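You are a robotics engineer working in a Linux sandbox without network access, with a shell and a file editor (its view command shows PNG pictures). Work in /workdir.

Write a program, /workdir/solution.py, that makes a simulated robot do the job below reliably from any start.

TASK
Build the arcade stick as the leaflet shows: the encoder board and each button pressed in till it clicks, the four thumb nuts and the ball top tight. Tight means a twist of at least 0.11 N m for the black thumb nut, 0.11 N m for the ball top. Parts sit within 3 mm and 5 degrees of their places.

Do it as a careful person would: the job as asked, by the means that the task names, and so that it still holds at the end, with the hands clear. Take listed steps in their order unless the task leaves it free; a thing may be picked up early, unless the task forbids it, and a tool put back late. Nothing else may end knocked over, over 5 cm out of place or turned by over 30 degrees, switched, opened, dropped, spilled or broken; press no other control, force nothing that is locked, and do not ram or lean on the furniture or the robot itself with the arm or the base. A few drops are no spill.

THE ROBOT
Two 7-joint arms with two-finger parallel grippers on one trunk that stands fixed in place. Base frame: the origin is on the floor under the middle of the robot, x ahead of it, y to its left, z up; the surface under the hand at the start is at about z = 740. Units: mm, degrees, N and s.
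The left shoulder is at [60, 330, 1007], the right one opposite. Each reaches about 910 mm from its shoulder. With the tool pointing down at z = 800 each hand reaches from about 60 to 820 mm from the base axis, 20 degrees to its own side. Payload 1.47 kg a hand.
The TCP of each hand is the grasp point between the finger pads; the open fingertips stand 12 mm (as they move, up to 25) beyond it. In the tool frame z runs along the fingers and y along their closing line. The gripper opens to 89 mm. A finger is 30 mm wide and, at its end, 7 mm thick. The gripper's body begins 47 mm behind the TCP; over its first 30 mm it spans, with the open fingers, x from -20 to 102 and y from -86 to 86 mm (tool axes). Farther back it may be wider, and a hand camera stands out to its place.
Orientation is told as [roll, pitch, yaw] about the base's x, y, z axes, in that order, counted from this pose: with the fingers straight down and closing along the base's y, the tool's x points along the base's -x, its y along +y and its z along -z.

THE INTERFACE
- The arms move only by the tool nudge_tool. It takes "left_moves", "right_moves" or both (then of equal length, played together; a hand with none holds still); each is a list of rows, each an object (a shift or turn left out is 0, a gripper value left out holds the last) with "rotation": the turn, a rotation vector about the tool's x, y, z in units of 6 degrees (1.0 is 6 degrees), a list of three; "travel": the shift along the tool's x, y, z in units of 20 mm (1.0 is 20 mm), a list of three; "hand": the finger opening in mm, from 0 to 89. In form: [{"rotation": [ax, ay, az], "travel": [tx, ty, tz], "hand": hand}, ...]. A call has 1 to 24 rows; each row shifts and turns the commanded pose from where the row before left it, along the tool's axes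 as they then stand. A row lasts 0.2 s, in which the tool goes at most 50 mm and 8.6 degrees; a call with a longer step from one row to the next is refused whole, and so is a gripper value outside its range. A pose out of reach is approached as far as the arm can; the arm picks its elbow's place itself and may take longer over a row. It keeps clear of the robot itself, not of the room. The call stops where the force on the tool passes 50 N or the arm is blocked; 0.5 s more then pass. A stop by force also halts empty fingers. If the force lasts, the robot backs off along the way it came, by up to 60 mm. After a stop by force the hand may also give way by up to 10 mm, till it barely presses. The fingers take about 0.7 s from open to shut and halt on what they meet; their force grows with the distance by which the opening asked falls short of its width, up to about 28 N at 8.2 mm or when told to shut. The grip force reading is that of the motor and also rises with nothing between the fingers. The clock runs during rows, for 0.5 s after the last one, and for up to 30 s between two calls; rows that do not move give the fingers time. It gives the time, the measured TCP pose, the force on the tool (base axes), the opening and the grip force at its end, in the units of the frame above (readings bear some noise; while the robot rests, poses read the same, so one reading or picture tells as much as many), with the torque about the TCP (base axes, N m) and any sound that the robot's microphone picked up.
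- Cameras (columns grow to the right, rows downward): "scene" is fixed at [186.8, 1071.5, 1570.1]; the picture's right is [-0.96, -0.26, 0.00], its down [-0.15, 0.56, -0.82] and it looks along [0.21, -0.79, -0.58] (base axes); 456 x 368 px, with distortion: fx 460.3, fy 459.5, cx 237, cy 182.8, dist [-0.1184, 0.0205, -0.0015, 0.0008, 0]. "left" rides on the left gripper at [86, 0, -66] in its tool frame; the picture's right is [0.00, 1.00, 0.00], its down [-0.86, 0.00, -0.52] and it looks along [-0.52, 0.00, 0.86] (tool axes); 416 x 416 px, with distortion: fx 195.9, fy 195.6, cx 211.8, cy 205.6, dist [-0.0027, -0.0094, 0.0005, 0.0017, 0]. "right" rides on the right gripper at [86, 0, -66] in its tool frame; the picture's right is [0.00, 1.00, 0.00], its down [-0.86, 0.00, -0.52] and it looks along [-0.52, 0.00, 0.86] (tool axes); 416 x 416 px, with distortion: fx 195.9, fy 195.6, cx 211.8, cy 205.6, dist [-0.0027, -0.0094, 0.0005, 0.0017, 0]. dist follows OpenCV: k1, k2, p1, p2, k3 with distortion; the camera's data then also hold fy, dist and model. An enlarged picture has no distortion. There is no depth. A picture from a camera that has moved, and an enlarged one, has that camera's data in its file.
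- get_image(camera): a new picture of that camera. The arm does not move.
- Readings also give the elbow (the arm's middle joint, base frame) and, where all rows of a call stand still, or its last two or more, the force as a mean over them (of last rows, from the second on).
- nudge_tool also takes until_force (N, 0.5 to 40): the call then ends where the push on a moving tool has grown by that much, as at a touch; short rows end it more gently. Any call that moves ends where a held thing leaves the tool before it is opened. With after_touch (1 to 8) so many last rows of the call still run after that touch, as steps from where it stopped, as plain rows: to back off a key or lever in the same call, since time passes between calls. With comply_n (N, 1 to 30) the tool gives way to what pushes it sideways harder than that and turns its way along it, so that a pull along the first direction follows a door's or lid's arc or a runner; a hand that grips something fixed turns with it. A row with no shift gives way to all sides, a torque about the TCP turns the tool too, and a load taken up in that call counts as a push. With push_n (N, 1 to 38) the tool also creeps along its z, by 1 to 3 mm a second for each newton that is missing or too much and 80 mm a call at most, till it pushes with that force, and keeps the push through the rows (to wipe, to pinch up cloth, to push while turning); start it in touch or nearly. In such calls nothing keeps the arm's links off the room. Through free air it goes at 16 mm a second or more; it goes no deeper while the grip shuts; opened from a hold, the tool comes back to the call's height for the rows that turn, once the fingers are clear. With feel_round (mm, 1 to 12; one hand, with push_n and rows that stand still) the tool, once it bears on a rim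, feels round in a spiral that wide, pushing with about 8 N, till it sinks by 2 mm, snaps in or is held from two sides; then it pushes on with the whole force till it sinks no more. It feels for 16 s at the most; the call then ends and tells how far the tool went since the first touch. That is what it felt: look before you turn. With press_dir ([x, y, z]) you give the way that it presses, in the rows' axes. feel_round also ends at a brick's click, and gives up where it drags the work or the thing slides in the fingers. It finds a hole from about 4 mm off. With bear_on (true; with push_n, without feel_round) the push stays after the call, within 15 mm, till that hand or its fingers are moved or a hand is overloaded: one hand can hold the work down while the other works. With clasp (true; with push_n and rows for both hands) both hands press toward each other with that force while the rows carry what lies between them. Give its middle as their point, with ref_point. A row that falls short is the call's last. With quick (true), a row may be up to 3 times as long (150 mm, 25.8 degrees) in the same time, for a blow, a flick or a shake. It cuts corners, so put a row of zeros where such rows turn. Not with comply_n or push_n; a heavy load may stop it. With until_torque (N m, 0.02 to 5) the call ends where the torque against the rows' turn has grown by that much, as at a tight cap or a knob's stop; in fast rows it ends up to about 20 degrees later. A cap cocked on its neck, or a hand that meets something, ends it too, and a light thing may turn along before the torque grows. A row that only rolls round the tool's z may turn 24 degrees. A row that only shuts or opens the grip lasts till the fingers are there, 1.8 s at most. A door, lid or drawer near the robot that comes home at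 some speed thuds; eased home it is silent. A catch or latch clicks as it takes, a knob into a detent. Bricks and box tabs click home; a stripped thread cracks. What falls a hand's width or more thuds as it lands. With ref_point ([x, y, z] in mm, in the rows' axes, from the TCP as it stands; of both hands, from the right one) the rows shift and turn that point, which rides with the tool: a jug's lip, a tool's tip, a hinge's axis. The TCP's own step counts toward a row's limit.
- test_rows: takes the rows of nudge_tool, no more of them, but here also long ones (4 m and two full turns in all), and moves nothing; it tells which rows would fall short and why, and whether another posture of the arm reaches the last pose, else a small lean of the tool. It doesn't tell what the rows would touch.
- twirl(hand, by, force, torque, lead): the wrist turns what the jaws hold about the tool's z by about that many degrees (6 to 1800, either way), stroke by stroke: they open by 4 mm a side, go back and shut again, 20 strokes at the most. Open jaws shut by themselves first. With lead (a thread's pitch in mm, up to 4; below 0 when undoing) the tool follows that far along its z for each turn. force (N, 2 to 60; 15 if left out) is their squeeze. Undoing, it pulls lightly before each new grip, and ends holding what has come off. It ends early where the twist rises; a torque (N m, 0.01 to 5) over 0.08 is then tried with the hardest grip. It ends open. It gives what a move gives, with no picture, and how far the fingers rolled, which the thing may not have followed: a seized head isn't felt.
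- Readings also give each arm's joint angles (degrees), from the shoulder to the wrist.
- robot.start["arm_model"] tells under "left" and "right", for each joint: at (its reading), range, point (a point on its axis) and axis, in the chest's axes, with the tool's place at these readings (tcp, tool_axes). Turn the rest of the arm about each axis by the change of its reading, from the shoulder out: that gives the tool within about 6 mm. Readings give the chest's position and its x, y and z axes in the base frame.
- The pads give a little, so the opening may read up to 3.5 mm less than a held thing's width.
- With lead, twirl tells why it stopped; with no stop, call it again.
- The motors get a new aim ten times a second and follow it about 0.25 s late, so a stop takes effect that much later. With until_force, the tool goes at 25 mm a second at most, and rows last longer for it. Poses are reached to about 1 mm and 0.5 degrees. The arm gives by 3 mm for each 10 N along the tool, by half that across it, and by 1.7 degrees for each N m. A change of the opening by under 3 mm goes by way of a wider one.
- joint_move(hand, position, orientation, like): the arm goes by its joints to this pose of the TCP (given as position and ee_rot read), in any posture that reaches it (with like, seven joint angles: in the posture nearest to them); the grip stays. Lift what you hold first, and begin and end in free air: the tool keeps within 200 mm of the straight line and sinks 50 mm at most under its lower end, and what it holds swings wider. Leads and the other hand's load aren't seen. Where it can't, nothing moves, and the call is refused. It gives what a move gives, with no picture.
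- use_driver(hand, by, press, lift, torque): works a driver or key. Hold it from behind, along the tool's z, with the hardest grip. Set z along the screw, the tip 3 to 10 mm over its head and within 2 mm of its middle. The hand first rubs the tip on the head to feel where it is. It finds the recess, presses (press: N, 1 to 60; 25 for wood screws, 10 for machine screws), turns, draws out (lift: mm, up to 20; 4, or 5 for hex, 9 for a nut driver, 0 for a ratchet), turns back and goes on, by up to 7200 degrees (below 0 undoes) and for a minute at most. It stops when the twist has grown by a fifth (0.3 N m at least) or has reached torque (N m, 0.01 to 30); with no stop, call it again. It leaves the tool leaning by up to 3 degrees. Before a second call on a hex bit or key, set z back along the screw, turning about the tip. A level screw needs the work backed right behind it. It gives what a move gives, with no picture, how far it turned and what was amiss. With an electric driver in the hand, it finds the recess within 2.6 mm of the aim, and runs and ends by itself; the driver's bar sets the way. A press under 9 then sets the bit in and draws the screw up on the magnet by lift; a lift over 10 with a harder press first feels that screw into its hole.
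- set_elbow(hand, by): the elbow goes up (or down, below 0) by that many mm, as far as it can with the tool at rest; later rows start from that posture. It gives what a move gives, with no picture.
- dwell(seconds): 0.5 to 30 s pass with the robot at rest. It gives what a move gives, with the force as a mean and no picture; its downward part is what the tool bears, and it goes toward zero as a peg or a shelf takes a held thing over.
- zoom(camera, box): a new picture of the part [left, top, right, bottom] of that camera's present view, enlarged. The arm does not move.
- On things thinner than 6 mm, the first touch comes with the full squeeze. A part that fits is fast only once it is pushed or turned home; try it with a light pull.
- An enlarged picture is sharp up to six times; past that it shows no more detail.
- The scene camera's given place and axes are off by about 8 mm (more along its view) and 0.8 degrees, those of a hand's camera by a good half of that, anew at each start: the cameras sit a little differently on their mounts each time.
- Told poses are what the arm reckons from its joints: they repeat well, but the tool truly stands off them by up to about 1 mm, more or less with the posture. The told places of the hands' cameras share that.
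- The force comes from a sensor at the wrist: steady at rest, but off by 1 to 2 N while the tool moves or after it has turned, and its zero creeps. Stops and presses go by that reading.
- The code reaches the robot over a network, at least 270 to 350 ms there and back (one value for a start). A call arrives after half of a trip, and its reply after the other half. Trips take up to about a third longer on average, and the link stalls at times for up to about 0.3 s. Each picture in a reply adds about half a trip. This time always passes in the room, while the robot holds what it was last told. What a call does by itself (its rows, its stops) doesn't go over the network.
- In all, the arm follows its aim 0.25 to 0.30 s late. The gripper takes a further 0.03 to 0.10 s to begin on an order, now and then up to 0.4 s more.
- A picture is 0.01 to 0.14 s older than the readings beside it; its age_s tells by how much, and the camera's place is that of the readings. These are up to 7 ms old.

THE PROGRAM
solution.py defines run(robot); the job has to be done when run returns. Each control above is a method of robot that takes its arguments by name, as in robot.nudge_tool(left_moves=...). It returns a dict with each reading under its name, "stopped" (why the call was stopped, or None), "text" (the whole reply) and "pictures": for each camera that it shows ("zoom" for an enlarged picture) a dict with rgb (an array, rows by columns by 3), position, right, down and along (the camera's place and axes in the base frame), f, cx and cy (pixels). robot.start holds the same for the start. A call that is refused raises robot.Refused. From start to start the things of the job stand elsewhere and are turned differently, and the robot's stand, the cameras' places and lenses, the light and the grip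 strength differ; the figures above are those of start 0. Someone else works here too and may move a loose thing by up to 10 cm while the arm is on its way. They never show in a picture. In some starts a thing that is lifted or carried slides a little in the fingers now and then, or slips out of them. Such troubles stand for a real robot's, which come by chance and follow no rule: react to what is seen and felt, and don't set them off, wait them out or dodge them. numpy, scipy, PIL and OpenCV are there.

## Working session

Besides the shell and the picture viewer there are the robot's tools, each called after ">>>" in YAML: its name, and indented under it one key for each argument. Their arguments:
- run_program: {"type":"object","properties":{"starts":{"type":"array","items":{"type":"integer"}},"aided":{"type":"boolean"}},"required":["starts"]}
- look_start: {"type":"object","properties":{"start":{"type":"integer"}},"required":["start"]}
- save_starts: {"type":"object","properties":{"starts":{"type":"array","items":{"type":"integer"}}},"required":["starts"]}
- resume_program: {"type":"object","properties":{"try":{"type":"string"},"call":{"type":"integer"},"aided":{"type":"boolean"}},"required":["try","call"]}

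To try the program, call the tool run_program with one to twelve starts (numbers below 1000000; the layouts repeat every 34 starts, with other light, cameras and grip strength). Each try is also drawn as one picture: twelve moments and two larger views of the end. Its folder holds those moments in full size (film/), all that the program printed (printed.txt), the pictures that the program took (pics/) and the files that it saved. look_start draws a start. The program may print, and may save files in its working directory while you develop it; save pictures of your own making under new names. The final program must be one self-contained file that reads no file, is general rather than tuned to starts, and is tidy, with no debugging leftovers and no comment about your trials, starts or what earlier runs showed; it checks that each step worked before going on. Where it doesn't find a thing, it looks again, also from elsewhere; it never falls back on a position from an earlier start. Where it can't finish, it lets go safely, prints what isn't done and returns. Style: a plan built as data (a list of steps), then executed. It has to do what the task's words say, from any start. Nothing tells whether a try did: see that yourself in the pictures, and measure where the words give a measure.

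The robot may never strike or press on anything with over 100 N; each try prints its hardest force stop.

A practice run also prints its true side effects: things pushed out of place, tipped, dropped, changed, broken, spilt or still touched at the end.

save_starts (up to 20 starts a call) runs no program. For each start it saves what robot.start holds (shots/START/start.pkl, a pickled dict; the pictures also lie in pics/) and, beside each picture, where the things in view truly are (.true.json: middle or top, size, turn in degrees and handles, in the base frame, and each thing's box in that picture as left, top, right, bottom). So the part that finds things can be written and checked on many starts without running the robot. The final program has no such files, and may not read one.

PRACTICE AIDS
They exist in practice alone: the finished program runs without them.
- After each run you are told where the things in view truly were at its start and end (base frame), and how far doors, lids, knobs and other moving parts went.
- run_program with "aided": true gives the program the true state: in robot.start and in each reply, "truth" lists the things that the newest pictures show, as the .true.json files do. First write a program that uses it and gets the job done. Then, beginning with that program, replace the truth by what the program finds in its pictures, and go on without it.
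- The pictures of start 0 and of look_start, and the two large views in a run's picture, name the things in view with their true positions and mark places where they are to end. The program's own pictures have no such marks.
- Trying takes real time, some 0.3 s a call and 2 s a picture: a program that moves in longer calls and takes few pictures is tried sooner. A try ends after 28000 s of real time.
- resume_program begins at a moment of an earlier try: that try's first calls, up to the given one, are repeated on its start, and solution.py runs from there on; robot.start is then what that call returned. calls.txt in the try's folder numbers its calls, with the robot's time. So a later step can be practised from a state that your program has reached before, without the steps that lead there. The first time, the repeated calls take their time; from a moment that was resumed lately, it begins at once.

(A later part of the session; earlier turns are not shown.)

View /workdir/my/m.png

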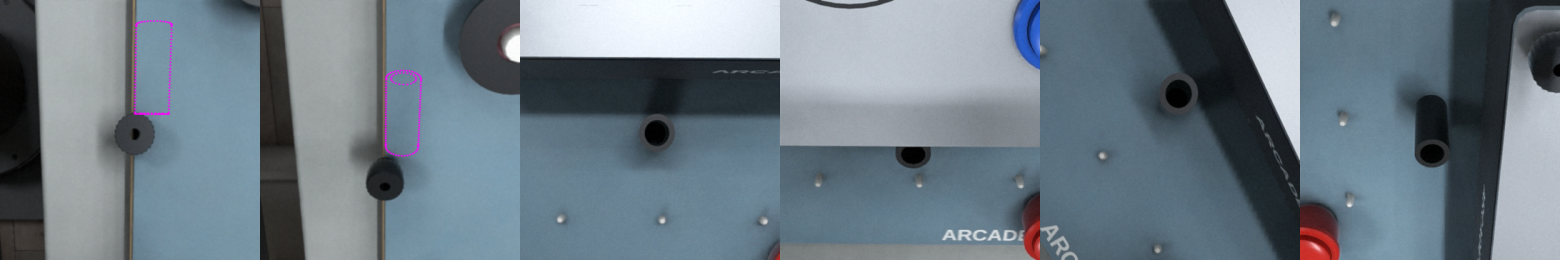

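```bash
cd /workdir && wc -l src/* && cat src/00_head.py src/05_kit.py src/10_geom.py src/12_block.py src/15_kinds.py
```

```text
   12 src/00_head.py
   21 src/05_kit.py
  130 src/10_geom.py
   16 src/12_block.py
  110 src/15_kinds.py
   92 src/20_view.py
   66 src/25_find.py
  194 src/30_know.py
  211 src/40_arm.py
  152 src/45_room.py
  124 src/50_grasp.py
  197 src/60_finder.py
  164 src/65_handler.py
  198 src/70_builder.py
   92 src/80_plan.py
 1779 total
"""Builds the arcade stick kit with the two-armed robot."""
import contextlib
import copy
import itertools
import re
from dataclasses import dataclass, field, replace
from functools import cache, cached_property

import cv2
import numpy as np
from scipy.optimize import least_squares
from scipy.spatial.transform import Rotation

# ---------------------------------------------------------------- the kit (mm)
# The case's frame lies in the middle of its rim, with y toward the lever's end.

CASE_HALF = (85.0, 130.0)
FLOOR, MAT, TABLE, DECK = -51.0, -55.0, -66.0, 3.0     # levels in the case's frame; the deck is the fitted panel
SHAFT = (-4, 78)
STUDS = ((-73, 118), (73, -118), (-73, -118), (73, 118))
LARGE_HOLES = {"blue": ((-39, 14), (0, 14)), "red": ((-25, -23), (14, -23)),
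               "yellow": ((-25, -60), (14, -60)), "green": ((-31, -97), (8, -97))}
SMALL_HOLES = ((62, 62), (62, 28))

# The kit's work mat and what stands on it and round it, in the frame of the case as it is set out.
MAT_EXTENT = ((-194, 144), (-408, 408))
TABLE_EXTENT = ((-242, 320), (-520, 440))
LEAFLET_SPAN, TRAY_EDGE, BASKET_EDGE = (-200, 300), -468, 435
CORNER = (-705, -682)       # where the shelves behind the robot meet the wall on its right
STANDS = ([((-149, -145), (y - 2, y + 2), MAT + 8) for y in (149, 101, 53, 5)]
          + [((-151, -143), (-52, -44), MAT + 12), ((-112, -106), (-348, -342), MAT + 12),
             ((89, 118), (-359, -302), MAT + 12), ((-159, -135), (-122, -98), MAT + 12),
             ((71, 87), (222, 358), MAT + 22), ((-137, -121), (222, 358), MAT + 22)])

# ---------------------------------------------------------------- geometry

X, Y, Z = np.eye(3)
TOOL_DOWN = np.diag([-1.0, 1.0, -1.0])


def vec(*values):
    return np.array(values, float)


def norm(v):
    return np.sqrt(np.einsum("...i,...i", v, v))


def unit(v):
    return v / np.maximum(norm(v), 1e-9)[..., None]


def turn(rotvec):
    """Rotation matrix of a rotation vector in degrees."""
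    return cv2.Rodrigues(np.radians(np.asarray(rotvec, float)))[0]


def turn_of(matrix):
    return Rotation.from_matrix(matrix).as_rotvec(degrees=True)


def angle(a, b):
    return np.degrees(np.arccos(np.clip(unit(a) @ unit(b), -1, 1)))


def swing(a, b):
    """The least rotation that takes the direction a to b."""
    axis = np.cross(a, b)
    if norm(axis) < 1e-6:
        axis = np.cross(a, Y if abs(unit(a)[1]) < 0.9 else X)
    return turn(unit(axis) * angle(a, b))


def heading(v):
    return np.degrees(np.arctan2(v[1], v[0]))


def roll_pitch_yaw(matrix):
    yaw = heading(matrix[:, 0])
    rest = turn(Z * -yaw) @ matrix
    return [float(value) for value in (heading([rest[1, 1], -rest[1, 2]]), heading([rest[0, 0], -rest[2, 0]]), yaw)]


def wrap(degrees, period=360):
    return (degrees + period / 2) % period - period / 2


def down(yaw, lean=0.0):
    """Tool axes with the fingers down; a lean above 0 lifts the camera's side."""
    return turn(Z * yaw) @ TOOL_DOWN @ turn(Y * lean)


@dataclass(eq=False)
class Pose:
    p: np.ndarray
    R: np.ndarray = field(default_factory=lambda: np.eye(3))

    def __call__(self, points):
        return np.asarray(points, float) @ self.R.T + self.p

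    def __matmul__(self, other):
        return Pose(self(other.p), self.R @ other.R)

    def __add__(self, shift):
        return Pose(self.p + shift, self.R)

    @property
    def inv(self):
        return Pose(-self.R.T @ self.p, self.R.T)

    @property
    def axis(self):
        return self.R[:, 2]

    @property
    def yaw(self):
        return wrap(heading(self.R[:, 1]) - 90)

    def turn_to(self, other):
        return norm(turn_of(other.R @ self.R.T))

    def varied(self, change):
        """Shifted by change[:3] and turned about its own origin by change[3:]."""
        return Pose(self.p + change[:3], turn(change[3:]) @ self.R)

    def turned(self, rotation, pivot):
        return Pose(pivot + rotation @ (self.p - pivot), rotation @ self.R)


def between(start, end, step, turn_step, least=1):
    """Evenly spaced poses after start, up to end."""
    change = np.r_[end.p - start.p, turn_of(end.R @ start.R.T)]
    count = int(np.ceil(max(1, least, norm(change[:3]) / step, norm(change[3:]) / turn_step)))
    return [start.varied(change * k / count) for k in range(1, count + 1)]


def circle(x, y, z, radius, bright, count=40):
    """Edge samples (point, tangent, polarity); bright is 1 outside, -1 inside, 0 either."""
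    a = np.arange(count) * 2 * np.pi / count
    c, s, one = np.cos(a), np.sin(a), np.ones(count)
    return np.column_stack([x + radius * c, y + radius * s, z * one, -s, c, 0 * one, bright * one])


def line(start, end, count):
    """Edge samples of a straight edge of either polarity."""
    shares = (np.arange(count)[:, None] + 0.5) / max(count, 1)
    return np.column_stack([start + (end - start) * shares, np.tile(unit(end - start), (count, 1)), 0 * shares])


def corners(half_x, half_y, z=0.0):
    return vec([half_x, half_y, z], [-half_x, half_y, z], [-half_x, -half_y, z], [half_x, -half_y, z])


def rectangle(x, y, z, half_x, half_y, bright, count=20, trim=2.0):
    """Edge samples of a level rectangle, as for a circle, without its corners."""
    ends = corners(half_x, half_y) + [x, y, z]
    return np.array([[*(a + unit(b - a) * s), *unit(b - a), bright]
                     for a, b in zip(ends, np.roll(ends, -1, 0))
                     for s in np.linspace(trim, norm(b - a) - trim, count)])


def placed(edges, pose):
    return np.column_stack([pose(edges[:, :3]), edges[:, 3:6] @ pose.R.T, edges[:, 6:]])


@dataclass(eq=False)
class Block:
    """An obstacle that stands on the table: a rounded box up to the height of its pose."""
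    pose: Pose
    half: tuple = (0.0, 0.0)
    radius: float = 0.0

    def aside(self, points):
        beyond = np.abs((points - self.pose.p) @ self.pose.R[:, :2]) - self.half
        return norm(np.maximum(beyond, 0)) + np.minimum(beyond.max(-1), 0) - self.radius

    def distance(self, points):
        aside, above = self.aside(points), points[..., 2] - self.pose.p[2]
        return np.where((aside > 0) & (above > 0), np.hypot(aside, above), np.maximum(aside, above))


# ---------------------------------------------------------------- the parts

@dataclass(eq=False)
class Kind:
    """A part's shape about its middle, with the case's axes as it is fitted."""
    name: str
    size: tuple
    marks: np.ndarray       # edge samples, beside the outline of a round part
    profile: tuple = ()     # (radius, z) of a round part, from its foot up
    tilts: tuple = (0,)     # how it may lie, turned about its y
    symmetry: int = 0       # the turn after which it looks the same, if it is not round
    grip_z: tuple = ()      # the best and the highest place for the fingertips
    waist: float = 1.0      # where the fingertips of two hands meet when it is handed over
    leans: bool = False     # it rests at any slant
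    colours: tuple = ()     # what its colour may be taken for

    def width(self, end):
        """Its width between fingers that hold its top (end 1) or its foot (end -1)."""
        return max((2 * radius for radius, z in self.profile if (z - self.waist) * end > 0), default=self.size[0])

    @cached_property
    def hull(self):
        if self.profile:
            return np.vstack([circle(0, 0, z, radius, 0, 24)[:, :3] for radius, z in self.profile])
        return np.vstack([corners(self.size[0] / 2, self.size[1] / 2, s * self.size[2] / 2) for s in (-1, 1)])

    @cached_property
    def rests(self):
        """The poses in which it can rest on a level at height 0."""
        poses = []
        for tilt in self.tilts:
            yaws = range(0, self.symmetry, 4) if self.symmetry else range(0, 360, 15) if tilt % 180 else [0]
            for yaw in yaws:
                axes = turn(Z * yaw) @ turn(Y * tilt)
                poses.append(Pose(-Z * (self.hull @ axes[2]).min(), axes))
        return poses

    def edges(self, view, pose):
        """Its edge samples that the view can see, in its own frame."""
        if not self.profile:
            return self.marks
        eye = pose.inv(view.pose.p)
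        return placed(self.outline(round(angle(eye, Z)), 1.2 ** round(np.log(norm(eye)) / np.log(1.2))),
                      Pose(np.zeros(3), turn(Z * heading(eye))))

    @cache
    def outline(self, slant, distance):
        """The edge samples of a round part, as seen from that many degrees off its axis toward x."""
        eye = turn(Y * slant) @ Z * distance
        if self is BALL:
            radius = self.size[0] / 2
            return placed(circle(0, 0, 0, radius / np.sqrt(1 - (radius / norm(eye)) ** 2), 0, 60),
                          Pose(np.zeros(3), swing(Z, eye)))
        outline = [circle(0, 0, z, radius, 0, 36) for radius, z in self.profile]
        for (r0, z0), (r1, z1) in zip(self.profile, self.profile[1:]):
            cosine = (r0 + (r1 - r0) * (eye[2] - z0) / max(z1 - z0, 1e-3)) / max(norm(eye[:2]), 1e-3)
            for side in (-1, 1) if abs(cosine) < 1 else ():
                out = turn(Z * (heading(eye) + side * np.degrees(np.arccos(cosine))))[:, 0]
                outline.append(line(out * r0 + Z * z0, out * r1 + Z * z1, int(12 * (z1 - z0) / self.size[0])))
        outline = np.vstack(outline)
        return np.vstack([outline[self.in_the_open(outline, eye, 1)], self.marks[self.in_the_open(self.marks, eye, -0.03)]])

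    def in_the_open(self, edges, eye, until):
        """Whether the sight line to each sample misses the body, up to until times its size beyond it."""
        steps = np.linspace(-1, until, 70)[:, None, None] * max(self.size)
        points = edges[:, :3] + unit(edges[:, :3] - eye) * steps
        radii, heights = np.transpose(self.profile)
        return (norm(points[..., :2]) > np.interp(points[..., 2], heights, radii, 0, 0) - 0.15).all(0)


def rings(*circles):
    return np.vstack([circle(0, 0, z, radius, 0, count) for radius, z, count in circles])


def button(name, radius, colours):
    profile = ((radius - 2.6, -13), (radius - 0.2, -8), (radius - 0.2, 5.3), (radius + 1.6, 5.4),
               (radius + 1.6, 8.2), (radius - 2.4, 8.3), (radius - 2.4, 12), (radius - 9, 13))
    return Kind(name, (2 * radius + 3, 2 * radius + 3, 26), rings((radius - 2.2, 9, 32), (radius - 2.6, -13, 32)),
                profile, (0, 82, 180), grip_z=(4, 6), colours=colours)


LARGE = button("large button", 15, tuple(LARGE_HOLES))
SMALL = button("small button", 12, ("white", "gray"))
NUT = Kind("thumb nut", (16, 16, 14), rings((2.2, 7, 12), (7.3, 7, 16), (2.2, -7, 12), (4.6, -7, 16)),
           ((4.6, -7), (4.6, -2.6), (7.9, -2.5), (7.9, 6.4), (7.3, 7)), (0, 90, 180),
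           grip_z=(-3, 1), waist=1.9, colours=("black", "gray"))
SLEEVE = Kind("shaft sleeve", (14, 14, 33), rings((5, 16.5, 20), (5, -16.5, 20)), ((7, -16.5), (7, 16.5)),
              (0, 90), grip_z=(4, 9), colours=("black", "gray"))
WASHER = Kind("dust washer", (42, 42, 2), rings((7.6, 1, 14)), ((21, -1), (21, 1)), grip_z=(-3.5, -0.6), waist=0)
BALL = Kind("ball top", (34.7, 34.7, 34.7), rings((17.3, 0, 40)),
            tuple((17.3 * np.cos(a), 17.3 * np.sin(a)) for a in np.linspace(-1.5, 1.5, 7)),
            grip_z=(-9, -4), waist=-1, colours=("red",))
LEVER = Kind("lever unit", (52, 52, 92),
             np.vstack([rectangle(0, 0, 2, 26, 26, 0, 16)] + [circle(*c, 2.6, 0, 8) for c in corners(20, 20, 2.5)]),
             symmetry=90, grip_z=(-12, -6))
BOARD = Kind("encoder board", (44, 88, 17),
             np.vstack([rectangle(0, 0, -0.8, 7, 7, 0, 6, 1)]
                       + [line(vec(-13, y, -1.8), vec(13, y, -1.8), 8) for y in (-44, 44)]
                       + [line(vec(x, -38, 8.5), vec(x, 38, 8.5), 16) for x in (-22, -15, 15, 22)]
                       + [line(vec(x - 3.5, y, 8.5), vec(x + 3.5, y, 8.5), 4) for x, y, _ in corners(18.5, 38)]),
             tilts=(0, -14, 14), symmetry=180, grip_z=(-0.5, 4), leans=True)
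OUTLINE = Kind("case", (170, 260, 0), rectangle(0, 0, 0, *CASE_HALF, 0, 40, 12), symmetry=180)
LEVER_SEAT = Kind("lever's seat", (60, 60, 0), rectangle(*SHAFT, -33, 30, 30, 0), symmetry=360)
PANEL = Kind("button panel", (170, 260, 3),
             np.vstack([rectangle(0, 0, 1.5, *CASE_HALF, 0, 20, 12), circle(*SHAFT, 1.5, 11.7, 0, 20)]
                       + [circle(*hole, 1.5, 15, 0, 12) for holes in LARGE_HOLES.values() for hole in holes]
                       + [circle(*hole, 1.5, 12, 0, 20) for hole in SMALL_HOLES]), symmetry=360)
SINGLE_LEVELS = {PANEL: (MAT + 22, MAT + 4), LEVER: (MAT, TABLE), BOARD: (MAT + 3,), WASHER: (MAT + 12.5, MAT - 4, DECK)}
```

```bash
cd /workdir && cat src/40_arm.py src/45_room.py
```

```text
# ---------------------------------------------------------------- arms

JOINT_LOW = vec(-170, -63, -170, 28, -160, -85, -171)
JOINT_HIGH = vec(170, 110, 170, 177.5, 160, 170, 171)


class Trouble(Exception):
    """Something did not go as it should; the step may be tried again."""


class NoWay(Trouble):
    """The arm cannot go there; nothing has moved."""


class Missing(Trouble):
    """A part is not where it should be; the step must begin anew."""


def fingertip(opening):
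    """How far the fingertips stand beyond the TCP: they swing on their links."""
    return np.sqrt(54.7 ** 2 - (opening / 2 - 9.5) ** 2) - 29.5


def rows_of(path):
    changes = [a.inv @ b for a, b in zip(path, path[1:])]
    return [{"travel": (change.p / 20).tolist(), "rotation": (turn_of(change.R) / 6).tolist()} for change in changes]


class Chain:
    """An arm's kinematics, with the elbow kept in an upright plane."""

    def __init__(self, model, chest):
        self.at, self.points, self.axes = vec(*model["at"]), chest(model["point"]), unit(model["axis"] @ chest.R.T)
        self.tool = chest @ Pose(vec(*model["tcp"]), vec(*model["tool_axes"]).T)
        self.shoulder = self.points[0]
        self.corner = vec(-np.inf, -np.inf)

    def forward(self, joints):
        link, points, axes = Pose(np.zeros(3)), [], []
        for point, axis, change in zip(self.points, self.axes, joints - self.at):
            points.append(link(point))
            axes.append(link.R @ axis)
            link = link @ Pose(np.zeros(3)).turned(turn(axis * change), point)
        return link @ self.tool, np.array(points), np.array(axes)

    def wall_gap(self, points):
        """What the elbow and the wrist among the joints' points leave free to the room's corner."""
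        return (points[3:5, :2] - self.corner).min() - 100

    def within_reach(self, pose):
        wrist = pose(Z * -247) - self.shoulder
        return norm(wrist) < 718 and norm(wrist[:2]) > 200

    def solve(self, pose):
        """Joint angles that reach the pose with room to spare, or None."""
        if not self.within_reach(pose):
            return None
        bearing, sense, free = heading(pose(Z * -247) - self.shoulder), np.sign(self.axes[0, 2]), [0, 1, 3, 4, 5, 6]
        joints = vec(sense * bearing, 10, 0, 120, 0, 50, sense * (180 - (pose.yaw - bearing) % 360))
        for _ in range(25):
            tool, points, axes = self.forward(joints)
            miss = np.r_[(pose.p - tool.p) / 300, cv2.Rodrigues(pose.R @ tool.R.T)[0].ravel()]
            if np.abs(miss).max() < 1e-3:
                joints[6] = wrap(joints[6])
                fits = (joints > JOINT_LOW).all() and (joints < JOINT_HIGH).all() and self.wall_gap(points) > 0
                return joints if fits else None
            jacobian = np.vstack([np.cross(axes, tool.p - points).T / 300, axes.T])[:, free]
            step = np.degrees(np.linalg.solve(jacobian.T @ jacobian + 1e-3 * np.eye(6), jacobian.T @ miss))
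            joints[free] += step * min(1, 25 / np.abs(step).max())
        return None


class Arm:
    """One arm with its gripper and camera."""

    def __init__(self, robot, name):
        start = robot.start
        self.robot, self.name = robot, name
        self.chain = Chain(start["arm_model"][name], Pose(vec(*start["chest position"]), vec(*start["chest axes"]).T))
        self.side = np.sign(self.chain.shoulder[1])
        self.mount = np.zeros(7)
        self.camera_bias = np.zeros(6)
        self.held, self.clicked, self.parked = None, False, False
        self.note(start)
        self.aim = self.pose

    def note(self, reply):
        def reading(key):
            return np.array(reply[f"{self.name}_{key}"], float)
        attitude = Rotation.from_euler("xyz", reading("ee_rot"), degrees=True).as_matrix()
        self.pose = Pose(reading("position"), attitude @ TOOL_DOWN)
        self.force = reading("wrist_force")
        self.opening, self.joints = float(reading("gripper_width")), reading("joint angles")
        self.stopped, self.text = reply["stopped"], reply["text"]
        self.clicked |= bool(re.search("heard:.*(snap|click)", self.text))

    def call(self, control, aim=None, **arguments):
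        try:
            reply = getattr(self.robot, control)(**arguments)
        except self.robot.Refused as refusal:
            raise NoWay(f"{control} was refused: {refusal}") from None
        self.note(reply)
        self.keep_aim(aim or self.pose)
        if self.held and self.opening < 4:
            lost, self.held = self.held, None
            raise Missing(f"the {lost.kind.name} has slipped out of the fingers")
        return reply

    def keep_aim(self, aim):
        """Follows the commanded pose, from which the next rows count."""
        self.parked = False
        self.aim = Pose(self.pose.p if self.stopped or norm(aim.p - self.pose.p) > 12 else aim.p,
                        self.pose.R if aim.turn_to(self.pose) > 1.5 else aim.R)

    def play(self, rows, aim=None, **options):
        self.call("nudge_tool", aim, **{f"{self.name}_moves": rows}, **options)

    def move(self, *poses, step=45.0, opening=None, **options):
        """Goes through the poses on straight lines; tells whether nothing stopped it."""
        path = [self.aim]
        for pose in poses:
            path += between(path[-1], pose, step, 8.0)
        grip = {} if opening is None else {"hand": float(opening)}
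        for first in range(0, len(path) - 1, 24):
            part = path[first:first + 25]
            self.play([row | grip for row in rows_of(part)], part[-1], **options)
            if self.stopped:
                return False
        return True

    def swing_to(self, pose):
        """Goes by the joints, through free air."""
        joints = self.chain.solve(pose)
        if joints is None:
            raise NoWay("a pose is out of reach")
        self.call("joint_move", pose, hand=self.name, position=pose.p.tolist(),
                  orientation=roll_pitch_yaw(pose.R @ TOOL_DOWN), like=joints.tolist())
        if self.stopped:
            raise Trouble(f"the {self.name} arm was stopped: {self.stopped}")

    def go(self, *poses, **options):
        """A move that nothing should stop."""
        if len(poses) == 1 and norm(poses[0].p - self.aim.p) < 0.2 and poses[0].turn_to(self.aim) < 0.2:
            return
        if not self.move(*poses, **options):
            raise Trouble(f"the {self.name} arm was stopped: {self.stopped}")

    def home_in(self, *poses, **options):
        """Goes to each pose in turn, making good what it was off before."""
        for pose in poses:
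            self.aim = Pose(self.pose.p, self.aim.R)
            self.go(pose, **options)

    def feel(self, pose, step=1.0, force=2.0):
        """Goes toward the pose till it is held up twice at one place; tells how far it fell short."""
        way, short = unit(pose.p - self.aim.p), np.inf
        for _ in range(8):
            arrived = self.move(pose, step=step, until_force=force)
            before, short = short, (pose.p - self.pose.p) @ way
            if arrived or short < 0.7 or before - short < 0.7:
                break
        return short

    def grip(self, opening):
        self.play([{"hand": float(np.clip(opening, 0, 89))}], self.aim)

    def take(self, thing, width):
        """Shuts the fingers on the thing."""
        self.grip(0)
        if abs(self.opening - width) > 3:
            raise Missing(f"the fingers did not close on the {thing.kind.name}")
        hold = self.pose.inv @ thing.pose
        self.held = replace(thing, pose=hold + -Y * hold.p[1])

    def release(self, by=6.0):
        self.held = None
        self.grip(self.opening + by)

    def halfway(self, end):
        """A station on the joints' way to the pose, at which the tool has not sunk."""
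        joints = self.chain.solve(end)
        middle = end if joints is None else self.chain.forward((self.joints + joints) / 2)[0]
        return middle + Z * max(0, (self.pose.p + end.p)[2] / 2 - middle.p[2])

    def effort(self, *poses):
        """How far the joints must go to the first of the poses; infinite if they cannot go through them all."""
        way = []
        for pose in poses:
            joints = self.chain.solve(pose)
            if joints is None or (way and np.abs(joints - way[-1]).max() > 100):
                return np.inf
            way.append(joints)
        return np.abs(way[0] - self.joints).max()

    def look(self, point=None, width=0.0):
        """A picture that many mm wide round the point, or of all that the fingers leave free."""
        lens = self.robot.start["pictures"][self.name]
        side = lens["rgb"].shape[1]
        middle, half = vec(side / 2, 0), side * (width or 0.28)
        if point is not None:
            local = (self.pose @ CAMERA.varied(self.mount[:6])).inv(point)
            half = np.clip(width / 2 * lens["f"] / local[2], side / 13, side / 2)
            middle = local[:2] / local[2] * lens["f"] + [lens["cx"], lens["cy"]]
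        half = int(half)
        u, v = (int(value) for value in np.clip(middle, half, side - half))
        picture = self.robot.zoom(camera=self.name, box=[u - half, v - half, u + half, v + half])["pictures"]["zoom"]
        axes = Rotation.from_matrix(np.column_stack([picture["right"], picture["down"], picture["along"]]))
        tool = Pose(vec(*picture["position"]), axes.as_matrix()) @ CAMERA.inv
        return View(picture, tool.varied(-self.camera_bias), self.mount)


# ---------------------------------------------------------------- keeping clear

@cache
def hand_points(opening):
    """Points on the outside of the hand in the tool frame, and the margin that each one needs."""
    half, tip = opening / 2, fingertip(opening)

    def mirrored(xs, ys, zs):
        return [(x, s * y, z) for x in xs for y in ys for z in zs for s in (-1, 1)]
    fingers = (mirrored((-15.7, -10, -5, 0, 5, 10, 15.7), (half, half + 6.5), (tip,))
               + mirrored((-15.7, 15.7), (half, half + 6.5), (tip - 12, tip - 25, tip - 38))
               + mirrored((-8, 0, 8), (half + 12.5,), (tip - 7, tip - 22, tip - 38)))
    body = (mirrored((-15, 15), (half + 18,), (tip - 42,)) + mirrored((-7, 7), (half + 32, half + 47), (tip - 55,))
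            + mirrored((-30, -15, 0, 15, 30), (8, 24, 46), (-47,)) + mirrored((-64, -48), (6, 18), (-78,))
            + mirrored((70, 86, 102), (6, 17), (-56,)) + mirrored((112,), (17,), (-85,))
            + mirrored((-64, 45), (35,), (-130, -250)))
    return np.array(fingers + body, float), np.repeat([0.0, 6.0], [len(fingers), len(body)])


def clearance(blocks, pose, opening):
    """The least gap between the hand and the blocks, up to 30 mm."""
    points, margins = hand_points(round(opening))
    points = pose(points)
    lowest = points[:, 2].min()
    return min([30.0] + [(block.distance(points) - margins).min() for block in blocks
                         if block.pose.p[2] > lowest - 36 and block.aside(pose.p) < 200])


def swing_gap(arm, route, blocks):
    """The least gap that the arm leaves when its joints take it evenly from pose to pose of the route."""
    gap, start = np.inf, arm.joints
    for end in map(arm.chain.solve, route):
        if end is None:
            return -np.inf
        for joints in np.linspace(start, end, int(np.abs(end - start).max() / 15) + 6)[1:]:
            tool, points, _ = arm.chain.forward(joints)
            gap = min(gap, arm.chain.wall_gap(points), clearance(blocks, tool, arm.opening))
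        start = end
    return gap


class Room:
    """The table as far as it is known: the work mat's fixtures round the case, and the parts."""

    def __init__(self, case, arms):
        self.case = self.mat = case
        self.columns = [Block(Pose(arm.chain.shoulder + Z * 70), radius=70) for arm in arms]
        self.loose, self.fitted = [], {}
        for arm in arms:
            arm.chain.corner = case([*CORNER, 0])[:2]

    def box(self, xs, ys, top):
        return Block(self.mat @ Pose(vec(np.mean(xs), np.mean(ys), top)), (np.ptp(xs) / 2, np.ptp(ys) / 2))

    @property
    def closed(self):
        return any(thing.kind is PANEL for thing in self.fitted.values())

    @property
    def likely(self):
        return [thing for thing in self.loose if thing.score > (0.45 if thing.kind in SMALL_PARTS else 0.55)]

    @property
    def grounds(self):
        """What a part can lie on: the case, the mat and the table."""
        return [Block(self.case + Z * (DECK if self.closed else FLOOR), CASE_HALF),
                self.box(*MAT_EXTENT, MAT), self.box(*TABLE_EXTENT, TABLE)]

    def levels(self, point):
        """The heights at which something may rest near the point."""
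        return [block.pose.p[2] for block in self.grounds + [self.box(*stand) for stand in STANDS] if block.aside(point) < 10]

    def foot_of(self, view, point):
        """Where a small thing would stand that is seen in the direction of the point."""
        for ground in self.grounds:
            place = view.on_level(view.project(point), ground.pose.p[2] + 8)
            if ground.aside(place) < 0:
                return place - Z * 8
        return None

    def obstacles(self, target=None):
        """All that stands on the mat or round it, but the target; what stands round it begins beyond the target."""
        own = self.mat.inv(target.hull) if target else np.zeros((1, 3))
        low, high = own.min(0), own.max(0)
        leaflet = max(MAT_EXTENT[0][1], high[0] + 12)
        blocks = [self.box((leaflet + 20 * k, 700), LEAFLET_SPAN, MAT + 25 * k + 15) for k in range(10)]
        blocks += [self.box(TABLE_EXTENT[0], (-900, min(TRAY_EDGE, low[1] - 12)), TABLE + 40),
                   self.box(TABLE_EXTENT[0], (max(BASKET_EDGE, high[1] + 12), 900), TABLE + 60),
                   self.box((-900, 900), (-1200, CORNER[1] + 15), 2000),
                   Block(self.case + Z * DECK, CASE_HALF), *self.columns]
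        blocks += [Block(self.case @ Pose(vec(*stud, 12)), radius=3) for stud in STUDS]
        blocks += [self.box(*stand) for stand in STANDS]
        things = self.likely + list(self.fitted.values())
        return blocks + [block for thing in things if thing is not target for block in thing.blocks]

    def blocks(self, target=None):
        return self.grounds + self.obstacles(target)

    def above(self, pose, held=None):
        """The tool's pose, raised till the hand and its load are higher than all parts."""
        points = hand_points(20)[0] if held is None else np.vstack([hand_points(20)[0], held.hull])
        ceiling = max([self.case.p[2] + 42] + [thing.hull[:, 2].max() for thing in self.fitted.values()]) + 10
        return pose + Z * max(0, ceiling - pose(points)[:, 2].min())

    def move_case(self, case):
        for thing in self.fitted.values():
            thing.pose = case @ self.case.inv @ thing.pose
        self.case = case

    def is_fitted(self, thing):
        return any(norm((thing.pose.p - other.pose.p)[:2]) < (other.kind.size[0] / 2 if other.kind.profile else 10)
                   for other in self.fitted.values() if other.kind is thing.kind or other.kind in (NUT, LARGE, SMALL))

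    def note(self, thing):
        """Enters a guess at a loose part, unless a better one of its class is in its place."""
        kinds = SMALL_PARTS if thing.kind in SMALL_PARTS else [thing.kind]
        rivals = [other for other in self.loose if other.kind in kinds and other.overlaps(thing)]
        if all(thing.score > other.score for other in rivals) and not self.is_fitted(thing):
            self.loose = [other for other in self.loose if other not in rivals] + [thing]

    def settle(self, thing):
        """Enters a part that is known for sure, in the stead of all guesses that it rules out."""
        def ruled_out(other):
            if other.kind is thing.kind and thing.kind not in SMALL_PARTS:
                return True
            if other.score >= SURE:
                return norm(other.pose.p - thing.pose.p) < 10
            return other.overlaps(thing) and (other.kind in SMALL_PARTS or other.score < 0.55)
        thing.score = SURE
        self.loose = [other for other in self.loose if not ruled_out(other)] + [thing]

    def forget(self, thing):
        self.loose = [other for other in self.loose if other is not thing]

    def scan(self, view):
        """Enters all that looks like a part in a view from above."""
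        feet = [self.foot_of(view, place) for place in blobs(view, self.mat.p[2] + MAT + 8)]
        things = [single_thing(view, kind, self.mat.p[2] + level) for kind, levels in SINGLE_LEVELS.items()
                  if all(thing.kind is not kind for thing in self.fitted.values()) for level in levels]
        covers = [Block(self.case, CASE_HALF)] * (not self.closed) + [
            thing.blocks[0] for thing in things + self.loose if thing.kind is PANEL and thing.score > 0.5]
        feet = [foot for foot in feet if foot is not None and all(cover.aside(foot) > 0 for cover in covers)]
        things += [small_thing(view, foot) for foot in feet]
        if not self.fitted:
            chips = [foot for foot in feet if np.sum(norm(feet - foot) < 42) > 2
                     and colour_at(view, foot + Z * 8, 7) in ("black", "blue")]
            things += [recognise([view], [BOARD], foot, reach=14) for foot in chips]
        for thing in sorted(things, key=doubt):
            if thing.score > 0.33 and self.grounds[-1].aside(thing.pose.p) < 0:
                self.note(thing)
```

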